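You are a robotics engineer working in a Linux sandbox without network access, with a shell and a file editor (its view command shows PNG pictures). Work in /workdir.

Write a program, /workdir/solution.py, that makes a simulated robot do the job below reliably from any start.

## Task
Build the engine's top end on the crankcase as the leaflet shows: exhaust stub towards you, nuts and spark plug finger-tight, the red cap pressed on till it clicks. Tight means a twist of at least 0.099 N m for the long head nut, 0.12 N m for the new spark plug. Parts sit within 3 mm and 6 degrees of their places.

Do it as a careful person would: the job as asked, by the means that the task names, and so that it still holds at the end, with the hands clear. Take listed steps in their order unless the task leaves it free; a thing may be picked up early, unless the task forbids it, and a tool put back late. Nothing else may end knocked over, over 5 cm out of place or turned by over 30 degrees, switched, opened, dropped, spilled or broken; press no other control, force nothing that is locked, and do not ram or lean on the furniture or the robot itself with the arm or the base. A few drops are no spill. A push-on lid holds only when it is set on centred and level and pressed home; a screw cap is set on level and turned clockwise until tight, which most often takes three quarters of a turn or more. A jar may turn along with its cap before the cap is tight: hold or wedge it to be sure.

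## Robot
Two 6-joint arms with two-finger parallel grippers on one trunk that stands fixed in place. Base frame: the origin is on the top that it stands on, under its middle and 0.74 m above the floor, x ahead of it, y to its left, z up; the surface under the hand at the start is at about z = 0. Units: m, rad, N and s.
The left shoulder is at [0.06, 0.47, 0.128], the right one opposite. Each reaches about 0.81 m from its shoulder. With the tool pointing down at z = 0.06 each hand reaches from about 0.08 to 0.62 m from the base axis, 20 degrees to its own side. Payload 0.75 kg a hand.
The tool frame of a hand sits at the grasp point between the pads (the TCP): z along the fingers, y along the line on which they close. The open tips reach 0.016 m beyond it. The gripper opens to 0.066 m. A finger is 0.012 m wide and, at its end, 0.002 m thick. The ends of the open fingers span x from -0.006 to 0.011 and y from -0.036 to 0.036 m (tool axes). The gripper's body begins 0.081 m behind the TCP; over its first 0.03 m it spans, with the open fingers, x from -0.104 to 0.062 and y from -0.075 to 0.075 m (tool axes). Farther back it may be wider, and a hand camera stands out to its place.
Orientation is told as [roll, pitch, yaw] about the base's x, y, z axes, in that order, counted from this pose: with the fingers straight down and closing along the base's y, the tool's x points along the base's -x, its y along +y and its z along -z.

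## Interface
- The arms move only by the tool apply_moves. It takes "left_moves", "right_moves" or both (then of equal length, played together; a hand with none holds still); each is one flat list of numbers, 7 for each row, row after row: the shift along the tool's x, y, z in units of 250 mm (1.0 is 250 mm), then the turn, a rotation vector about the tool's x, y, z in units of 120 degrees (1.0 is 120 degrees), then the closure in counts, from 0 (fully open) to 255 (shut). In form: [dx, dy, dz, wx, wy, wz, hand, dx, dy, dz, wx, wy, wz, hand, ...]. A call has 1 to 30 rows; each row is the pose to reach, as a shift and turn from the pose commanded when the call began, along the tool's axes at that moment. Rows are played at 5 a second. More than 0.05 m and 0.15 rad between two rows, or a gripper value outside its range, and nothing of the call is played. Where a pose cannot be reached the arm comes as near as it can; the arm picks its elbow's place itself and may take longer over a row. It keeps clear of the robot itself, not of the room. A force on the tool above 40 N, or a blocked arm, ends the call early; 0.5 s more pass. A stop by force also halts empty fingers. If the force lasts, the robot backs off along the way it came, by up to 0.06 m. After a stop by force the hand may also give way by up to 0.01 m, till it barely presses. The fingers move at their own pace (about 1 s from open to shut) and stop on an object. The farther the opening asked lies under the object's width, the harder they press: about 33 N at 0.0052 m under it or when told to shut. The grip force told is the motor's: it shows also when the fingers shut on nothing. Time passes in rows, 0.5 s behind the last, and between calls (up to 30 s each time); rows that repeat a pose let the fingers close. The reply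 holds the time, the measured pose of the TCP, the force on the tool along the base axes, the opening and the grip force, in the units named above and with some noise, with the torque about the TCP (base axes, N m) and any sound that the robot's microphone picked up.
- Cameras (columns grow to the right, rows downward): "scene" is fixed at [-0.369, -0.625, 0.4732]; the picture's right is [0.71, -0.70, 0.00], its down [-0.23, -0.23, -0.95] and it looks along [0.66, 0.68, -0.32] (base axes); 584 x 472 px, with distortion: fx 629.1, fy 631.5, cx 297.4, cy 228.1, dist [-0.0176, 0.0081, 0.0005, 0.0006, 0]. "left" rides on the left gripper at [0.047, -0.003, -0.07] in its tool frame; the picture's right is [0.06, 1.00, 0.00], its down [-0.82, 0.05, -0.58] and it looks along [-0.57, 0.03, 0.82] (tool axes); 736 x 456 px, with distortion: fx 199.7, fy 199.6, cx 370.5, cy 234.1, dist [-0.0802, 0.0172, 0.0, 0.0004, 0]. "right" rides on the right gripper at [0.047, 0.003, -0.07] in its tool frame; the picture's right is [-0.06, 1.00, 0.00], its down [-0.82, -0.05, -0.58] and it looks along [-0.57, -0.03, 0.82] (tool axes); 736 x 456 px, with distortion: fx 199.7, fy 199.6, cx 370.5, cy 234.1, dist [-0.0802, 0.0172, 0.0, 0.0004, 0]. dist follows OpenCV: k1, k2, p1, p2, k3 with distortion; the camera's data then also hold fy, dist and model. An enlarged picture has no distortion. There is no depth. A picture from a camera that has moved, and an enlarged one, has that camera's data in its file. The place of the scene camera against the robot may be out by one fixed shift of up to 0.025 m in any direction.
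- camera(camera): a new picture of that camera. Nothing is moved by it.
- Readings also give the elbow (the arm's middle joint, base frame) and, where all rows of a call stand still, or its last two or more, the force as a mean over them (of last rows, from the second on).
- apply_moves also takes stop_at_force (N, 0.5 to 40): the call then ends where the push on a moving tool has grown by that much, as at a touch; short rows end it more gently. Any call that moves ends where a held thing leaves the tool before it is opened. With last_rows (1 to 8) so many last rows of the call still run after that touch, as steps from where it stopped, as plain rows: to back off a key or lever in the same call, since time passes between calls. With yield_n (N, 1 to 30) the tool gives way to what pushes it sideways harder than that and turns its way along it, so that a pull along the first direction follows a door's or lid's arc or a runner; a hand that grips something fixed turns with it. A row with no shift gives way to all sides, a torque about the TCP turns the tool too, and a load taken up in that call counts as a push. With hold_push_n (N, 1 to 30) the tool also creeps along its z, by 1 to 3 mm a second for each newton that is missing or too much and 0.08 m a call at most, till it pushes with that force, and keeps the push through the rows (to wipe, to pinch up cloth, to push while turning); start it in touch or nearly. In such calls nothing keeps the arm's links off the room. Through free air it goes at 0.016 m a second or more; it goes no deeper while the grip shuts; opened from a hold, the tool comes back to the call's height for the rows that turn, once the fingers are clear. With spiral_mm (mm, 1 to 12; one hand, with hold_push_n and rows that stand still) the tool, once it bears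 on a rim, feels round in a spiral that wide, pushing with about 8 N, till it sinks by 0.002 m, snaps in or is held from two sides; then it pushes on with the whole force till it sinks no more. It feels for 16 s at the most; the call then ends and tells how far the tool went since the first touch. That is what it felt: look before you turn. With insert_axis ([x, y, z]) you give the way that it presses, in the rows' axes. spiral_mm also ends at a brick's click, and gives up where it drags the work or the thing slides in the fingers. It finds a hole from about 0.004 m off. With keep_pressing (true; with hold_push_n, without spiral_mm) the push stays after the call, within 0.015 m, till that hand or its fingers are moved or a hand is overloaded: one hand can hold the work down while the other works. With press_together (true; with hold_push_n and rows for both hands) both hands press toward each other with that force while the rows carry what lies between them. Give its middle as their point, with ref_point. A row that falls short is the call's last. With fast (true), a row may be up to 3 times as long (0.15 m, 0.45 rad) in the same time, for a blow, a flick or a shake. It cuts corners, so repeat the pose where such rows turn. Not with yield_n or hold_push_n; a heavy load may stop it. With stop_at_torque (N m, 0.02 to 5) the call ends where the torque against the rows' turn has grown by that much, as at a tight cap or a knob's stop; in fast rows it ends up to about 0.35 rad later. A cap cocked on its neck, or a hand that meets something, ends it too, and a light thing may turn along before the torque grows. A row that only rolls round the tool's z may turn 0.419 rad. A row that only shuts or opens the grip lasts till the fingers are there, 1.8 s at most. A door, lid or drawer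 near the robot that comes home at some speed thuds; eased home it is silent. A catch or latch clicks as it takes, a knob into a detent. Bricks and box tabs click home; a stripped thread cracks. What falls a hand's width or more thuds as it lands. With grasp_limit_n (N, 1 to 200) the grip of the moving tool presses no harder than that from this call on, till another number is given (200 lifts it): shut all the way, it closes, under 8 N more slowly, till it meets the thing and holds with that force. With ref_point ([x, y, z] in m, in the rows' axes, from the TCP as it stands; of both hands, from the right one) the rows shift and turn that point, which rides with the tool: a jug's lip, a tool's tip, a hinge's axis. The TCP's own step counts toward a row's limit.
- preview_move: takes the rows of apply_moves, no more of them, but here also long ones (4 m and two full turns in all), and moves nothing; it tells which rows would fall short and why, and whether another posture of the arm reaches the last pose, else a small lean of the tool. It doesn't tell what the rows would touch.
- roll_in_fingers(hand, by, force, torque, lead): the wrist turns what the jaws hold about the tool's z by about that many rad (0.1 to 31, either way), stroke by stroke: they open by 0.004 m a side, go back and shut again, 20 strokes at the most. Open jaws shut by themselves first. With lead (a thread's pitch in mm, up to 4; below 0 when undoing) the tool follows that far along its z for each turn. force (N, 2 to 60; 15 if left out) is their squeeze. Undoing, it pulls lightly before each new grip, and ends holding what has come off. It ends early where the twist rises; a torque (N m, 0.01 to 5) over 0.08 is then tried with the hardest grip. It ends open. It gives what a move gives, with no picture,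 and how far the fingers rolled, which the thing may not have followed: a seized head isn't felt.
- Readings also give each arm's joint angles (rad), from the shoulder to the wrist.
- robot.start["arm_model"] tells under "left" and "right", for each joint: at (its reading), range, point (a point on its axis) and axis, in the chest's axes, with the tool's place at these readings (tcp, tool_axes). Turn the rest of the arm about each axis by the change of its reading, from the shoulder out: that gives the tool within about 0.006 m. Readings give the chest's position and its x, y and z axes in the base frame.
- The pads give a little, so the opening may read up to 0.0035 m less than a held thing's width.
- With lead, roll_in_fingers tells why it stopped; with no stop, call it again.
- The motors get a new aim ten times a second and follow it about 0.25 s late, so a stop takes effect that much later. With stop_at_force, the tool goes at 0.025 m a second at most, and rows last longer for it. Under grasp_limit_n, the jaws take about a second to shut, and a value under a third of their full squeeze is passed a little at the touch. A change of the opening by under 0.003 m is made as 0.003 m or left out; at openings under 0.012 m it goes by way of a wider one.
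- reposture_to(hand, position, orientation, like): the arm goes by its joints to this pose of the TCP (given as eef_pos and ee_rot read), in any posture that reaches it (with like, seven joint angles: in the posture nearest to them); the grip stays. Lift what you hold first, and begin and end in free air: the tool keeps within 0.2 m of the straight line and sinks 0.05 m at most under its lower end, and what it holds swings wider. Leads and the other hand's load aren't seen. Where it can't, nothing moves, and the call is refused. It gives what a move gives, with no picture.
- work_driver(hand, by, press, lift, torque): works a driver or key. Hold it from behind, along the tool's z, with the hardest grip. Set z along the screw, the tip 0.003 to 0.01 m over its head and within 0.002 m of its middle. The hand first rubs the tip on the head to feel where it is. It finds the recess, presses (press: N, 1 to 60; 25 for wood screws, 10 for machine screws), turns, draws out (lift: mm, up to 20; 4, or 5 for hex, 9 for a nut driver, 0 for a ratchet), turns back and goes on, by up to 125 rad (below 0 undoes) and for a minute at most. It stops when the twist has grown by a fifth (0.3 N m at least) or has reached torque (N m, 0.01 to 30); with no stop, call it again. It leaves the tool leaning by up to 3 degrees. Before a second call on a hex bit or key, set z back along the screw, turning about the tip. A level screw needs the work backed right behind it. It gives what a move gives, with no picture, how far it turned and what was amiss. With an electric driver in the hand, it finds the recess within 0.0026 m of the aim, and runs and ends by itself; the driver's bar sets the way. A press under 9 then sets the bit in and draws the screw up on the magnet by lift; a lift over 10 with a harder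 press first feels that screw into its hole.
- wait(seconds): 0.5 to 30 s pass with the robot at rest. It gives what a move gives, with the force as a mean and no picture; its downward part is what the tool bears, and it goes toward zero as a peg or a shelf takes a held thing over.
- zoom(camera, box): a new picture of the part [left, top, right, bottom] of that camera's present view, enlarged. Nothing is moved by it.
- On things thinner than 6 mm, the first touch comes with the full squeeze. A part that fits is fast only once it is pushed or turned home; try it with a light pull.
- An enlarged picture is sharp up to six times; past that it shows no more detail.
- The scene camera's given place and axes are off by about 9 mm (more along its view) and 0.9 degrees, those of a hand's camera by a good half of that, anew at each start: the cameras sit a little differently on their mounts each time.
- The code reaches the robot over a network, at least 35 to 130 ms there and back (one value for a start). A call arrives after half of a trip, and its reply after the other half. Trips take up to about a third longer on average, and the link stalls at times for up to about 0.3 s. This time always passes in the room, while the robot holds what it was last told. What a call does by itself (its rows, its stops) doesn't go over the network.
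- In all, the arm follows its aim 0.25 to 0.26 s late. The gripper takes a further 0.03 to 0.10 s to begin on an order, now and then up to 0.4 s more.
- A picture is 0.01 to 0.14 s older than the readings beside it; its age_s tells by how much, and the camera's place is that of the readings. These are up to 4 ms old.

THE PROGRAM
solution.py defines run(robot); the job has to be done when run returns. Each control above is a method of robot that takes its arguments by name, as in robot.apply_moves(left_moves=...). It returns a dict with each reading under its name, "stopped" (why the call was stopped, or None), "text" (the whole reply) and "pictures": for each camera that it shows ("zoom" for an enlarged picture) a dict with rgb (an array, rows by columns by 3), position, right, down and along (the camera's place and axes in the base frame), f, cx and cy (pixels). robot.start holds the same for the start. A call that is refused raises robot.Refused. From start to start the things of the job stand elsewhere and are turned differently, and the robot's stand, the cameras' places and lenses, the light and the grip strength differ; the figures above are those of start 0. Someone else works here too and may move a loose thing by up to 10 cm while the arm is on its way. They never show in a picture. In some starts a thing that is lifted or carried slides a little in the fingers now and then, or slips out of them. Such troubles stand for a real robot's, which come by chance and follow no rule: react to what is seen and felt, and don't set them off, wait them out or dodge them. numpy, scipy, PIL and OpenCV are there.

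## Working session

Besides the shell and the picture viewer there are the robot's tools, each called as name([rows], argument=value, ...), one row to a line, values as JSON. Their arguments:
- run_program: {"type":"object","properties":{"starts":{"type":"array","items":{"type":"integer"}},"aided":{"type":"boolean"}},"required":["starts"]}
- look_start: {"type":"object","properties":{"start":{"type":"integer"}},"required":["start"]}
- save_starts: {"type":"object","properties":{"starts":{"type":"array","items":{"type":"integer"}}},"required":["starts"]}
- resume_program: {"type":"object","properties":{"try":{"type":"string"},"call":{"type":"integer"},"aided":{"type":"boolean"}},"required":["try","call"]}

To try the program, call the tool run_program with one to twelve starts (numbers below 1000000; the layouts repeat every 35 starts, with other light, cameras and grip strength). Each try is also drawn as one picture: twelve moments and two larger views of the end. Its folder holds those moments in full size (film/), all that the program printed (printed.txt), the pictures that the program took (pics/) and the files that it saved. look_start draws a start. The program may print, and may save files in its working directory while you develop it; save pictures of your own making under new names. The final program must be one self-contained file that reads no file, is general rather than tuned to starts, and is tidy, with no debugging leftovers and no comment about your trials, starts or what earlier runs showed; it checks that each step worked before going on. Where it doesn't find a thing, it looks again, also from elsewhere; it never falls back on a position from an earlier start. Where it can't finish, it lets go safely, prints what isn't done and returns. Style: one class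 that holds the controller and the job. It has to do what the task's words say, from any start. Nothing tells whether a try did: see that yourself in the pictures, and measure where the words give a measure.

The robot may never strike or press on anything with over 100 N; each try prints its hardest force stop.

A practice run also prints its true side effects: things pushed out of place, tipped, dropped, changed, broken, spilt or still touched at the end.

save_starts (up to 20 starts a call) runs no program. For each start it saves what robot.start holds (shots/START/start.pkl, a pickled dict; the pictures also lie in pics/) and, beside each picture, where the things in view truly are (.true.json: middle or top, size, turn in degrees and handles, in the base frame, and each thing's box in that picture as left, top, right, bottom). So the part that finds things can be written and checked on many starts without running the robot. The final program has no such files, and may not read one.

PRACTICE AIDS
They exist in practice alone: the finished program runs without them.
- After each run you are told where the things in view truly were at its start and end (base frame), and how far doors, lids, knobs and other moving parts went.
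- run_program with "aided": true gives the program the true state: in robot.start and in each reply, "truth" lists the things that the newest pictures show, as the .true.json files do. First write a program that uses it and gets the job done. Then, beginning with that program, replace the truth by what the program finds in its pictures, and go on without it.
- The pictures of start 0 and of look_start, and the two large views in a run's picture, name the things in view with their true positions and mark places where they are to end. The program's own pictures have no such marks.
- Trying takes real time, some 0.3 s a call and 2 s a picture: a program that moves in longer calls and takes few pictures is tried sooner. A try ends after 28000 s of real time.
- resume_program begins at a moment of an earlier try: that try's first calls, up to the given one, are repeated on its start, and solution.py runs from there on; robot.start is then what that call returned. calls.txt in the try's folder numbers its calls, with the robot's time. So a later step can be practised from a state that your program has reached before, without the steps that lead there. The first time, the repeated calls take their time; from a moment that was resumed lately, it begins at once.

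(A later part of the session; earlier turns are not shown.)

```bash
cd /workdir; ls; wc -l src/*.py; cat build.sh; cat dev.py; cat drop.py
```

```text
__pycache__
agg.py
an1.py
an10.py
an11.py
an12.py
an13.py
an14.py
an15.py
an16.py
an17.py
an18.py
an19.py
an2.py
an20.py
an21.py
an22.py
an23.py
an24.py
an25.py
an26.py
an27.py
an28.py
an29.py
an3.py
an30.py
an31.py
an32.py
an33.py
an34.py
an35.py
an36.py
an37.py
an38.py
an4.py
an40.py
an41.py
an42.py
an43.py
an44.py
an45.py
an46.py
an47.py
an48.py
an49.py
an5.py
an50.py
an51.py
an52.py
an53.py
an54.py
an55.py
an56.py
an57.py
an58.py
an59.py
an6.py
an60.py
an61.py
an7.py
an8.py
an9.py
ba.py
build.sh
cal.py
core.py
dev.py
dlib.py
drop.py
e1.py
e2.py
e3.py
e4.py
e5.py
e6.py
e7.py
ed.py
lay.py
lg.sh
mont.py
off.py
pics
runs
sfm.py
sh.py
shots
solution.py
src
start0
t0.py
v
   157 src/a_head.py
   243 src/b_shapes.py
   162 src/c_arm.py
   150 src/d_calib.py
    81 src/e_sight.py
   457 src/f_chart.py
   219 src/g_move.py
   315 src/h_hand.py
   359 src/i_job.py
  2143 total
#!/bin/bash
cd /workdir; cat src/*.py > core.py
"""dev harness: logs calls/pictures, saves state for resume"""
import os; os.environ.setdefault('OMP_NUM_THREADS','1'); os.environ.setdefault('OPENBLAS_NUM_THREADS','1')
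import pickle,time,copy,glob,traceback,numpy as np,cv2
cv2.setNumThreads(1)
from core import *
np.set_printoptions(precision=4,suppress=True,linewidth=200,legacy='1.25')
class Tap:
    def __init__(s,robot,base=0): s.r=robot;s.start=robot.start;s.Refused=robot.Refused;s.calls=[];s.n=base;s.f=open('calls_full.txt','w')
    def __getattr__(s,name):
        fn=getattr(s.r,name)
        def call(**k):
            s.n+=1;r=fn(**k)
            s.calls.append(dict(name=name,n=s.n,args=k,reply={x:y for x,y in r.items() if x!='pictures'}))
            extra=[l for l in r['text'].split('\n') if not l.startswith(('left_','right_','chest','t:','left joints','right joints'))]
            if name not in('camera','zoom'): print(s.n,name,{x:y for x,y in k.items() if not x.endswith('_moves')},r.get('t'),extra,file=s.f,flush=True)
            return r
        return call
class Dev(EngineBuilder):
    def __init__(s,robot,state=None):
        s.logf=open('log.txt','w');s.t0=time.time();s.npic=0;s.tag='';os.makedirs('p',exist_ok=True)
        tap=Tap(robot)
        if state:
            d=pickle.load(open(state,'rb'));tap.n=d.pop('n');s.__dict__.update(d);s.robot=tap
            if 't' in robot.start: s.reading=robot.start
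            if not hasattr(s,'things'):
                s.things=[thing("mast", frame())] + [thing("arm base", frame(shoulder_of(hand) * [1, 1, 0])) for hand in SIDE]
                for a in s.arms.values(): a.grip=None;a.lag=np.zeros((2,6))
            for t in s.things+[x for a in s.arms.values() for x in (a.held,a.grip) if x is not None]:
                if t.kind in SHAPES: t.shape=SHAPES[t.kind]
            s.resumed=True
        else: super().__init__(tap)
    def note(s,*a): print('[%d p%d]'%(s.robot.n,s.npic),*a,file=s.logf,flush=True)
    def picture(s,hand,box=None):
        p=super().picture(hand,box);s.npic+=1;p.id=s.npic;p.tag=s.tag;p.call=s.robot.n;p.tool=s.tool(hand);p.toldtool=s.told_pose(hand)
        m=copy.copy(p);m.rgb=None;pickle.dump(m,open('p/%04d.pkl'%s.npic,'wb'));return p
    def show(s,p,items):
        os.makedirs('o',exist_ok=True);cv2.imwrite('o/%04d.jpg'%p.id,label(overlay(s,p,items,[o for o in s.near(items[0],p) if not(o.fixed and items[0].kind=='studs')]),'%d %s'%(p.id,items[0].kind))[...,::-1])
    def checkpoint(s,name):
        d={k:v for k,v in s.__dict__.items() if k not in('robot','logf','t0','npic','tag')};d['n']=s.robot.n
        d['reading']={k:v for k,v in s.reading.items() if k!='pictures'}
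        pickle.dump(d,open('state_%s.pkl'%name,'wb'));s.note('CHECKPOINT',name,'call',s.robot.n)
    def done(s): pickle.dump(s.robot.calls,open('calls.pkl','wb'));s.note('done')
def pics(run,ids=None):
    """logged pictures of a run, by id"""
    F=sorted([f for f in glob.glob(f'/workdir/runs/{run}/pics/*.png')],key=lambda f:int(f.split('/')[-1].split('_')[0]))
    M=sorted(glob.glob(f'/workdir/runs/{run}/p/*.pkl'));F=[f for f in F if '/000_' not in f and 'scene' not in f];F=F[max(0,len(F)-len(M)):];out={}
    for i,(f,m) in enumerate(zip(F,M),1):
        if ids is None or i in ids:
            p=pickle.load(open(m,'rb'));p.rgb=cv2.imread(f)[...,::-1].copy();p.file=f;out[i]=p
    return out
class Off(EngineBuilder):
    """offline object from a checkpoint"""
    def __init__(s,run,name):
        s.__dict__.update(pickle.load(open(f'/workdir/runs/{run}/state_{name}.pkl','rb')))
    def note(s,*a): print(*a)
def grid(ims,cols,out,scale=1):
    h=max(i.shape[0] for i in ims);w=max(i.shape[1] for i in ims);M=np.zeros((h*((len(ims)+cols-1)//cols),w*cols,3),'u1')
    for k,i in enumerate(ims): M[k//cols*h:k//cols*h+i.shape[0],k%cols*w:k%cols*w+i.shape[1]]=i if i.ndim==3 else i[...,None]
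    if scale!=1: M=cv2.resize(M,None,fx=scale,fy=scale,interpolation=cv2.INTER_AREA if scale<1 else cv2.INTER_CUBIC)
    cv2.imwrite(out,M[...,::-1])
def label(im,t):
    im=im.copy();cv2.putText(im,str(t),(4,18),0,.6,(0,0,0),3);cv2.putText(im,str(t),(4,18),0,.6,(255,255,0),1);return im
def view_pose(b,hand,eye,target,down=0.0):
    """tool pose with the camera at eye, target along tool z (tilted by down)"""
    eye=np.array(eye,float);z=unit(np.array(target)-eye);best=None;q0=b.told_joints(hand)
    for r in np.radians(np.arange(0,360,10)):
        x=unit(np.cross([0.01,1,0.02],z));R=np.c_[x,np.cross(z,x),z]@about_z(r)@about_y(down)
        T=frame(eye-R@b.arms[hand].mount[:3,3],R);q=joints_at(hand,T)
        bad=np.linalg.norm(tool_at(hand,q)[:3,3]-T[:3,3])*1000+100*np.maximum(0,np.maximum(q-JOINT_HIGH,JOINT_LOW-q)).sum()
        low=min(carry(T,[[-.104,.04,-.09],[-.104,-.04,-.09],[.062,0,-.09],[0,.075,-.09],[0,-.075,-.09],[0,0,.016]])[:,2])
        c=bad+.05*abs(q[5])+50*max(0,.05-low)
        if best is None or c<best[0]: best=(c,T)
    return best
def ray(p,uv):
    d=np.array([(uv[0]-p.cx)/p.fx,(uv[1]-p.cy)/p.fy,1.])
    if p.dist is not None: d[:2]=cv2.undistortPoints(np.array([[uv]],float),np.array([[p.fx,0,p.cx],[0,p.fy,p.cy],[0,0,1]]),np.array(p.dist,float))[0,0]
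    return p.pose[:3,3],unit(p.pose[:3,:3]@d)
def tri(obs):
    A=0;B=0;R=[ray(p,uv) for p,uv in obs]
    for o,d in R: M=np.eye(3)-np.outer(d,d);A=A+M;B=B+M@o
    X=np.linalg.solve(A,B);return X,np.array([1e3*np.linalg.norm(np.cross(X-o,d)) for o,d in R]).round(2)
def rect(p,T,half,ppm=6,step=10):
    """picture warped on the xy plane of T; half in mm (x right, y up), grid every step mm"""
    hx,hy=(half,half) if np.isscalar(half) else half
    x,y=np.meshgrid(np.arange(-hx*ppm,hx*ppm+1)/ppm,np.arange(hy*ppm,-hy*ppm-1,-1)/ppm)
    im=sample(p.rgb,project(p,carry(T,np.stack([x,y,0*x],-1)*MM)));o=im.copy()
    for v in range(-(hx//step)*step,hx+1,step): cv2.line(o,(int((v+hx)*ppm),0),(int((v+hx)*ppm),9999),(0,255,255) if v else (255,0,255),1);cv2.putText(im,str(v),(int((v+hx)*ppm)+1,10),0,.35,(255,255,0),1)
    for v in range(-(hy//step)*step,hy+1,step): cv2.line(o,(0,int((hy-v)*ppm)),(9999,int((hy-v)*ppm)),(0,255,255) if v else (255,0,255),1);cv2.putText(im,str(v),(0,int((hy-v)*ppm)-1),0,.35,(255,255,0),1)
    return cv2.addWeighted(im,.65,o,.35,0)
def surveyed(run):
    b=Off(run,'calib');S=list(pics(run,range(1,31)).values())
    for p,T in zip(S,pickle.load(open(f'/workdir/runs/{run}/poses.pkl','rb'))):
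        p.pose=T;p.fingers=fingers_of(b.true_tool(p.hand,p.joints),.066)
    return b,S
def overlay(b,p,items,others=(),zoom=1,crop=None):
    im=cv2.resize(p.rgb,None,fx=zoom,fy=zoom,interpolation=cv2.INTER_CUBIC);U=[]
    for it in items:
        uv=(project(p,b.visible_edges(it,p,[o for o in others if o is not it],.001)[0])+.5)*zoom-.5;U.append(uv)
        for u in uv: cv2.circle(im,tuple((u*16).round().astype(int)),22,(255,0,255),-1,cv2.LINE_AA,4)
    U=np.concatenate(U)
    if crop and len(U):
        c=(U.min(0)+U.max(0))/2;h=max(np.ptp(U,axis=0).max()*.65,20);k=crop/2/h
        im=cv2.warpAffine(im,np.array([[k,0,crop/2-k*c[0]],[0,k,crop/2-k*c[1]]]),(crop,crop),flags=cv2.INTER_LINEAR)
    return im

def sheet(run,ids,cols=3,scale=.6,out='/workdir/v/a.png'):
    P=pics(run,ids);ims=[]
    for i in ids:
        f=f'/workdir/runs/{run}/o/%04d.jpg'%i
        if os.path.exists(f): ims.append(cv2.imread(f)[...,::-1])
        elif i in P: ims.append(label(P[i].rgb,i))
    grid(ims,cols,out,scale)
def inspected(s):
    run=f'021_start{s}';b=Off(run,'calib');P=list(pics(run,range(31,60)).values());T,b.arms,b.things=pickle.load(open(f'/workdir/v/adj{s}.pkl','rb'))
    for p,t in zip(P,T): p.pose=t;p.fingers=fingers_of(b.true_tool(p.hand,p.joints),.066)
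    for t in b.things: t.shape=SHAPES[t.kind]
    b.engine=b.things[-1];return b,P
from dev import *
def experiment(robot):
    S=int(os.getcwd().split('start')[-1]);b=Dev(robot);rng=np.random.default_rng(S);t0=time.time()
    kind,plan=PLANS[S]
    try:
        b.get_ready();b.checkpoint('ready')
        k=[s[0] for s in STEPS].index(kind);f=FITTINGS[kind];h=.15
        goals=turned_about(b.engine.pose@frame([0,0,h]),f.alike);step=Record(kind=kind,seat=np.array(STEPS[k][1])*MM,clear=0,part=None)
        for n,where in enumerate(plan+['end']):
            def get():
                if b.slipped is not None: b.fallen,b.slipped=b.slipped,None;b.checkpoint(f'fall{n}');b.take_stock()
                return b.fetch(kind,goals,f.tilts,.027)
            b.note('==== STEP',n,where)
            for a in range(4):
                try:
                    if a or n: b.recover()
                    hand,_=get();break
                except Trouble as e: b.note('TROUBLE',e);b.failed+=b.trying
            else: print('gave up at',n);break
            arm=b.arms[hand];b.failed=[];b.look_in_hand(hand);b.note('GOT',n,a)
            if where=='end' or time.time()-t0>LIMIT: b.put_back(hand);break
            if where=='flat': arm.origin=None;b.put_back(hand);continue
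            board=[t for t in b.things if t.kind=='board'][0];a=rng.uniform(0,6.28)
            place={'bench':b.free_spots(arm.held)[3],'engine':b.engine.pose[:2,3]+rng.uniform(.012,.04)*np.array([np.cos(a),np.sin(a)]),
                   'side':b.engine.pose[:2,3]+[.07*np.cos(a),.09*np.sin(a)],'board':carry(board.pose,[rng.uniform(-.08,.08),-np.sign(board.pose[1,1])*-.07,0])[:2]}[where]
            T=min((frame([*place,.185],about_z(y+a))@inverse(arm.grip.pose) for y in BEARINGS[::3]),key=lambda T:b.strain(hand,shifted(T,-.03*UP),.02,b.things))
            b.travel(hand,b.free_air_over(hand,T)[-1]);b.set_opening(hand,arm.width+.012);b.set_opening(hand,0);b.note('DROPPED',where,b.in_hand(hand).pose[:3,3],b.heard)
    except Exception: b.note(traceback.format_exc());print('CRASH')
    b.robot.camera(camera='scene');b.done()
LIMIT=1300
PLANS={19:('base gasket',['flat','board','engine','side','engine']),20:('head gasket',['engine','side','engine','board','flat']),
       21:('barrel',['bench','side','engine','board']),24:('head',['bench','side','engine','board']),
       25:('barrel',['engine','board','side']),27:('head',['engine','board','side'])}
```

```bash
cd /workdir; cat src/i_job.py
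```

```text
    # ---- getting the parts onto the engine ----

    def lookout(self, hand, pose):
        """Joint readings in the free air near a pose from which the engine shows best past the hand and its load."""
        arm, top, options = self.arms[hand], self.top_end(), []
        for aside in [np.zeros(2), *circle(0.04)[::3], *circle(0.07)[::3]]:
            path = self.shaft(hand, shifted(pose, [*aside, 0]), self.opening(hand), arm.grip, least=-np.inf)
            if path:
                view = self.view(hand, path[-1])
                tool = self.true_tool(hand, path[-1])
                view.fingers = fingers_of(tool, arm.width)
                shown = len(self.visible_edges(top, view, [thing(arm.held.kind, tool @ arm.grip.pose)], 4 * MM)[0])
                options.append((min(shown / 200, 1) - 4 * np.linalg.norm(aside) + 2 * min(path[-1][2] - EASY_ELBOW, 0), path[-1]))
        if not options:
            raise Trouble(f"the {hand} arm does not get over the engine")
        return max(options, key=lambda option: option[0])[1]

    def line_up(self, hand, goal, entry):
        """Brings the held part just over where it meets the engine; tells the tool's pose for each height of the part."""
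        arm = self.arms[hand]

        def tool_for(height):
            pose = engine @ frame([*goal[:2, 3], height], goal[:3, :3]) @ inverse(arm.grip.pose)
            return self.within_reach(hand, pose, arm.grip.pose[:3, 3])

        engine = self.engine.pose
        self.attempt(hand, tool_for(entry))
        self.travel(hand, self.lookout(hand, tool_for(entry + 3 * MM)))
        self.look_in_hand(hand)
        engine = self.sight_engine(hand, engine)
        self.descend(hand, tool_for(entry + 5 * MM))
        self.settle(hand, tool_for(entry + 3.5 * MM), arm.grip.pose[:3, 3], sideways=1 * MM, upwards=1.5 * MM, tries=3)
        self.look_in_hand(hand)
        if arm.held.kind not in LARGE:
            engine = self.sight_engine(hand, engine)
        return tool_for

    def lower(self, hand, pose):
        """Lowers the held part by a short way in one step of the joints; tells how far from the pose it stays."""
        foot = self.arms[hand].grip.pose[:3, 3]
        self.step_joints(hand, self.correction(hand, pose, foot, np.array([0.5, 0.5, 1, 12, 12, 12]) * MM)[1], False)
        self.check_hold(hand)
        miss = carry(self.tool(hand), foot) - carry(pose, foot)
        self.note("lowered", (miss * 1e3).round(1), self.reading[hand + "_ft_force"])
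        return miss

    def thread_on(self, hand, tool_for, entry):
        """Gets the held part past a height at which it meets the engine, trying round about where it bears on something."""
        arm = self.arms[hand]
        enough = FITTINGS[arm.held.kind].enough
        for k in range(9):
            aside = np.array([np.cos(2.4 * k), np.sin(2.4 * k), 0]) * 0.9 * MM * np.sqrt(k)
            if k or self.in_hand(hand).pose[2, 3] > entry + 0.01:
                self.glide(hand, shifted(tool_for(entry + 7 * MM), aside))
            if k in (3, 6):
                self.look_in_hand(hand)
            if self.settle(hand, shifted(tool_for(entry + 2.7 * MM), aside), arm.grip.pose[:3, 3]) < 5:
                for depth in enough + np.array([3, 7]) * MM:
                    miss = self.lower(hand, shifted(tool_for(entry - depth), aside))
                    if depth - miss[2] > enough and np.linalg.norm(miss[:2]) < 5 * MM:
                        return
        raise Trouble(f"the {arm.held.kind} does not go on")

    def put_on(self, step):
        """Fetches a step's part and leaves it on the engine; tells the hand, which is still round it."""
        fitting, height = FITTINGS[step.kind], step.seat[2] + step.clear
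        goals = turned_about(self.engine.pose @ frame([*step.seat[:2], height]), fitting.alike)
        hand, goal = self.fetch(step.kind, goals, fitting.tilts, fitting.entries[0] + 3 * MM - height)
        arm = self.arms[hand]
        if step.kind == "plug":
            goal = goal @ frame(axes=about_z(self.joints_for(hand, goal @ inverse(arm.grip.pose))[5] + STROKE - 0.2))
        goal = inverse(self.engine.pose) @ goal
        tool_for = self.line_up(hand, goal, fitting.entries[0])
        for entry in fitting.entries:
            self.thread_on(hand, tool_for, entry)
        self.heard = ""
        if step.kind == "plug":
            self.twist(hand, self.tool(hand), STROKE)
        elif not step.clear:
            for force in (6, 14, 20, 26, 32) if step.kind == "cap" else (4,):
                if not self.has_clicked():
                    self.press(hand, tool_for(height), arm.grip.pose[:3, 3], force)
        elif self.in_hand(hand).pose[2, 3] > height + 3 * MM:
            self.follow(hand, self.line_to(hand, tool_for(height)))
        self.check_hold(hand)
        step.part = self.let_go(hand)
        step.part.fixed = True
        if step.kind in TORQUES:
            step.part.pose = levelled(step.part.pose)
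        else:
            step.part.pose = self.engine.pose @ frame(step.seat, goal[:3, :3])
        return hand

    # ---- pressing parts home ----

    def has_clicked(self):
        return "snap" in self.heard or "click" in self.heard

    def height_over_seat(self, hand, part, engine):
        """How far a part is seen above its seat, given where this arm sees the engine; None where it does not show."""
        seat = engine @ inverse(self.engine.pose) @ part.pose
        seen = thing(part.kind, shifted(seat, 1 * MM * UP))
        self.forget(part)
        found = self.look_at(hand, seen, freedom([0.7, 0.7, 3], [1, 1, 6 if part.kind in TORQUES else 0.3]), 4 * MM, (0, -5))
        found = found and seen.support > (0.35 if part.kind in RODS else 0.25)
        self.things.append(part)
        self.note("over seat", part.kind, found, round((middle_of(seen) - carry(seat, part.shape.middle))[2] * 1e3, 1))
        return (middle_of(seen) - carry(seat, part.shape.middle))[2] if found else None

    def check_seat(self, hand, step):
        """How far a step's part stands above its seat; the step is undone where two looks do not show it there."""
        for look in range(2):
            if look or hand is None:
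                hand = self.hover_over(middle_of(step.part)[:2] - [0.05, 0])
            height = self.height_over_seat(hand, step.part, self.sight_engine(hand, self.engine.pose))
            if height is not None:
                return height
        self.forget(step.part)
        self.fallen, step.part = step.part, None
        raise Trouble(f"the {step.kind} is not in its place on the engine")

    def pressing_pose(self, part):
        """The arm and the pose with which the fingertips best bear on a part, the point that bears, and the way down to it."""
        opening, top = PRESSINGS[part.kind][0] * MM, part.shape.edges[:, 2].max()
        options = []
        for tilt in (-38,) if part.pose[2, 3] < PISTON_TOP * MM and part.kind == "dowel" else (0, -15, 15, -28, -38, -50):
            tip = np.array([3.5 - 4 * np.sign(tilt), 0, 16]) * MM
            for azimuth in BEARINGS[::6 if part.kind == "barrel" else 1]:
                pose = part.pose @ frame(top * UP, about_z(azimuth) @ about_y(np.radians(tilt)) @ POINT_DOWN) @ frame(-tip)
                options += [(self.strain(hand, shifted(pose, -MM * UP), opening + 5 * MM, [part], 0.012) + abs(tilt) / 30, hand, pose, tip)
                            for hand in SIDE]
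        for cost, hand, pose, tip in sorted(options, key=lambda option: option[0]):
            path = cost < np.inf and self.shaft(hand, shifted(pose, 10 * MM * UP), opening + 10 * MM, skip=[part])
            if path:
                self.note("press home", part.kind, hand, round(cost, 1), round(pose[2, 2], 2))
                return hand, pose, tip, path[::-1]
        raise Trouble(f"no arm gets at the {part.kind} to press it home")

    def press_home(self, part):
        """Presses a part home with the fingertips, harder each time, till it is felt and seen or heard to be there."""
        opening, forces = PRESSINGS[part.kind][0] * MM, PRESSINGS[part.kind][1]
        hand, pose, tip, path = self.pressing_pose(part)
        self.attempt(hand, pose)
        self.set_opening(hand, opening + 10 * MM)
        self.travel(hand, path[0])
        engine = self.sight_engine(hand, self.engine.pose)
        pose = engine @ inverse(self.engine.pose) @ pose
        self.glide(hand, shifted(pose, 12 * MM * UP))
        for force in forces:
            self.settle(hand, shifted(pose, 10 * MM * UP), tip)
            self.set_opening(hand, opening)
            short = self.press(hand, pose, tip, force)
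            self.relax(hand)
            self.set_opening(hand, opening + 10 * MM)
            self.glide(hand, shifted(pose, 12 * MM * UP))
            height = self.height_over_seat(hand, part, engine)
            felt, seen = abs(short) < 2.2 * MM, height is not None and height < 1.8 * MM
            if self.has_clicked() if part.kind == "cap" else (felt and seen or force == forces[-1] and (felt or seen)):
                return self.rise(hand)
        raise Trouble(f"the {part.kind} does not go home")

    # ---- screwing ----

    def twist(self, hand, pose, roll):
        """Turns the wrist to a roll while bearing down lightly at a pose; tells whether a rising torque stopped it."""
        aim = self.aim_for(hand, self.joints_for(hand, shifted(pose, -1.5 * MM * UP)), 0)
        aim[5] = roll
        stopped = self.play(hand, self.rows_along(hand, [aim]), stop_at_torque=0.1)
        self.note("twist", round(roll - self.told_joints(hand)[5], 2), round(self.opening(hand) * 1e3, 1),
                  (step_between(pose, self.tool(hand))[:3] * 1e3).round(1), self.reading[hand + "_wrist_torque"][2], self.told_joints(hand)[[2, 4]].round(2))
        return bool(stopped) or abs(self.reading[hand + "_wrist_torque"][2]) > 0.15

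    def see_hexagon(self, hand, part):
        """Sees between the open fingers how high a nut or plug stands on its thread and how it is turned."""
        picture = self.close_up(hand, carry(part.pose, part.shape.points), 6 * MM)
        rivals = [thing(part.kind, shifted(pose, rise * MM * UP)) for rise in (0, -2.5, 2.5) for pose in turned_about(part.pose, 24)[:4]]
        for k, rival in enumerate(rivals):
            rival.support = self.fit(rival, [picture], freedom([1, 1, 1.5], [0, 0, 6]), 3 * MM, self.near(part, picture)) - 0.02 * (k > 0)
        best = max(rivals, key=lambda rival: rival.support)
        self.note("hexagon", round(best.support, 2), rivals.index(best) if best is rivals[0] else "*", (carry(inverse(self.engine.pose), best.pose[:3, 3]) * 1e3).round(1),
                  round(step_between(part.pose, best.pose)[5], 2))
        self.show(picture, [best])
        if best.support > 0.3:
            part.pose = best.pose
        return best.support > 0.3

    def take_hold(self, hand, step, ahead, roll):
        """Closes the fingers on two flats of a part on its thread, with the wrist at a roll or just past it; tells the pose."""
        part = step.part
        station, depth, _ = HEXAGONS[part.kind]
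        height = max(part.pose[2, 3] - 1 * MM * (1 + 2 * (part.kind == "nut")), self.engine.pose[2, 3] + step.seat[2] + 2 * MM * (part.kind == "nut"))
        level = frame([*part.pose[:2, 3], height + (station + depth) * MM], part.pose[:3, :3])
        poses = [pose @ frame(axes=POINT_DOWN) @ frame([-ahead, 0, 0]) for pose in turned_about(level, 6)]
        pose = min(poses, key=lambda pose: (self.joints_for(hand, pose)[5] - roll) % (2 * np.pi))
        pose = self.within_reach(hand, pose, [0, 0, depth * MM])
        self.anchor(hand, self.aim_for(hand, self.joints_for(hand, pose), 0))
        self.settle(hand, pose, [0, 0, depth * MM], sideways=0.6 * MM, tries=5)
        self.set_opening(hand, 0)
        return pose

    def open_round(self, hand, part):
        self.relax(hand)
        self.set_opening(hand, (HEXAGONS[part.kind][2] + 10) * MM)

    def stroke(self, hand, step, way=1):
        """Turns a part on its thread as far as the wrist goes; tells whether it came up against something."""
        pose = self.take_hold(hand, step, 0.0, -STROKE - 0.1 if way > 0 else STROKE - 1)
        grip = inverse(self.tool(hand)) @ step.part.pose
        stopped = self.twist(hand, pose, way * STROKE)
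        step.part.pose = frame(step.part.pose[:3, 3] - way * 0.8 * MM * UP * (not stopped), levelled(self.tool(hand) @ grip)[:3, :3])
        self.open_round(hand, step.part)
        return stopped

    def tighten(self, hand, step):
        """Turns a part on in small steps till the wrist feels its torque beyond the joint's own friction; tells whether it did."""
        middle = frame([3 * MM, 0, 0])
        pose = self.take_hold(hand, step, middle[0, 3], min(self.told_joints(hand)[5], 1.2) - 0.5)
        torques, tight = [], False
        for angle in np.arange(0.04, 0.8, 0.04):
            goal = pose @ middle @ frame(axes=about_z(angle)) @ inverse(middle)
            self.play(hand, [self.aim_for(hand, self.joints_for(hand, goal), 0)] * 3)
            torques.append(self.reading[hand + "_wrist_torque"][2])
            tight = len(torques) > 2 and np.mean(torques[-3:]) > TORQUES[step.kind] + WRIST_FRICTION + 0.04 - 0.08 * angle
            if tight:
                break
        self.note("tighten", tight, torques, round(self.opening(hand) * 1e3, 1), self.heard)
        self.open_round(hand, step.part)
        return tight

    def screw_down(self, hand, step):
        """Turns a nut or plug that sits on its thread down to its seat and tight."""
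        part = step.part
        if hand is None:
            option = self.plan(part, [part.pose], FITTINGS[part.kind].tilts)
            if option is None:
                raise Trouble(f"no arm gets at the {part.kind} to turn it")
            hand = option.hand
            self.set_opening(hand, option.grasp.opening)
            self.descend(hand, shifted(part.pose @ option.grasp.pose, 2 * MM * UP))
        resisting, unseen = False, 0
        for count in range(18):
            unseen = 0 if self.see_hexagon(hand, part) else unseen + 1
            if unseen == 2:
                self.rise(hand)
                self.check_seat(hand, step)
                raise Trouble(f"the {part.kind} does not show between the fingers")
            if resisting or count > 10:
                if self.tighten(hand, step):
                    self.see_hexagon(hand, part)
                    if part.pose[2, 3] - self.engine.pose[2, 3] - step.seat[2] < 3.2 * MM:
                        return self.rise(hand)
                    self.stroke(hand, step, -1)
                self.see_hexagon(hand, part)
            resisting = self.stroke(hand, step)
        raise Trouble(f"the {part.kind} does not get tight")

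    # ---- the job ----

    def make_fast(self, hand, step):
        """Sees to it that a part on the engine is home; the hand is the one still round it, or None."""
        if step.kind in TORQUES:
            return self.screw_down(hand, step)
        if hand is not None:
            self.rise(hand)
        if step.kind == "dowel" and hand is not None:
            return self.press_home(step.part)
        height = self.check_seat(hand, step)
        if step.kind == "head gasket" and height > 2.5 * MM:
            step.part.pose, step.part.fixed, step.part = shifted(step.part.pose, height * UP), False, None
            raise Trouble("the head gasket hangs on a dowel")
        if not self.has_clicked() if step.kind == "cap" else step.kind in PRESSINGS and height > 1.8 * MM:
            self.press_home(step.part)

    def follow_up_slip(self, step):
        """Sees whether a part that slipped has come to lie in its place; otherwise everything is looked over anew."""
        part, self.slipped = self.slipped, None
        seats = turned_about(self.engine.pose @ frame(step.seat), FITTINGS[step.kind].alike)
        seat = min(seats, key=lambda seat: np.linalg.norm(step_between(seat, part.pose)[3:]))
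        if part.kind == step.kind and np.linalg.norm((part.pose - seat)[:2, 3]) < 0.012:
            step.part = thing(step.kind, shifted(seat, 5 * MM * UP * (step.kind in TORQUES)), fixed=True)
            self.things.append(step.part)
        else:
            self.fallen = part
            self.take_stock()

    def recover(self):
        """Gets both hands empty and into free air."""
        for hand, arm in self.arms.items():
            self.relax(hand)
            if not self.holds(hand):
                if arm.held is not None:
                    self.slipped = self.in_hand(hand)
                arm.held = arm.grip = None
                if arm.closure == 255:
                    self.set_opening(hand, self.opening(hand) + 10 * MM)
            self.rise(hand)
        for hand, arm in self.arms.items():
            if arm.held is not None:
                self.put_back(hand)

    def persist(self, action, *arguments):
        """Tries an action up to eight times, clearing the hands between tries."""
        self.failed = []
        for attempt in range(8):
            try:
                self.trying = []
                if attempt:
                    self.recover()
                return action(*arguments)
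            except (Trouble, self.robot.Refused) as trouble:
                self.note("TROUBLE", trouble)
                self.failed += self.trying
                if attempt == 7:
                    raise

    def get_ready(self):
        """Calibrates the arms and finds everything."""
        survey = self.survey()
        self.calibrate(survey)
        self.find_fixtures(survey)
        for hand in SIDE:
            self.relax(hand)
        close = self.inspect_bench()
        self.adjust_errors(survey + close, *self.match_patches(survey + close, 5), 0.0016)
        self.find_fixtures(survey + close)
        self.take_stock(close)

    def do_step(self, step):
        if self.slipped is not None:
            self.follow_up_slip(step)
        if step.kind == "barrel" and step.part is None and self.fallen is None:
            self.clear_corners()
        self.make_fast(self.put_on(step) if step.part is None else None, step)

    def withdraw(self):
        self.recover()
        for hand in SIDE:
            self.park(hand)

    def build(self):
        """Does the leaflet's steps in their order, and ends with the hands clear."""
        steps = [Record(kind=kind, seat=np.array(seat) * MM, clear=clear * MM, part=None) for kind, seat, clear in STEPS]
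        try:
            self.persist(self.get_ready)
            while steps:
                self.note("==== STEP", len(STEPS) - len(steps), steps[0].kind)
                self.persist(self.do_step, steps[0])
                steps.pop(0)
        except (Trouble, self.robot.Refused) as trouble:
            print(f"Stopped: {trouble}. Not done: {', '.join(step.kind for step in steps)}.")
        try:
            self.persist(self.withdraw)
        except (Trouble, self.robot.Refused) as trouble:
            print(f"The hands could not be drawn back: {trouble}.")


def run(robot):
    EngineBuilder(robot).build()
```

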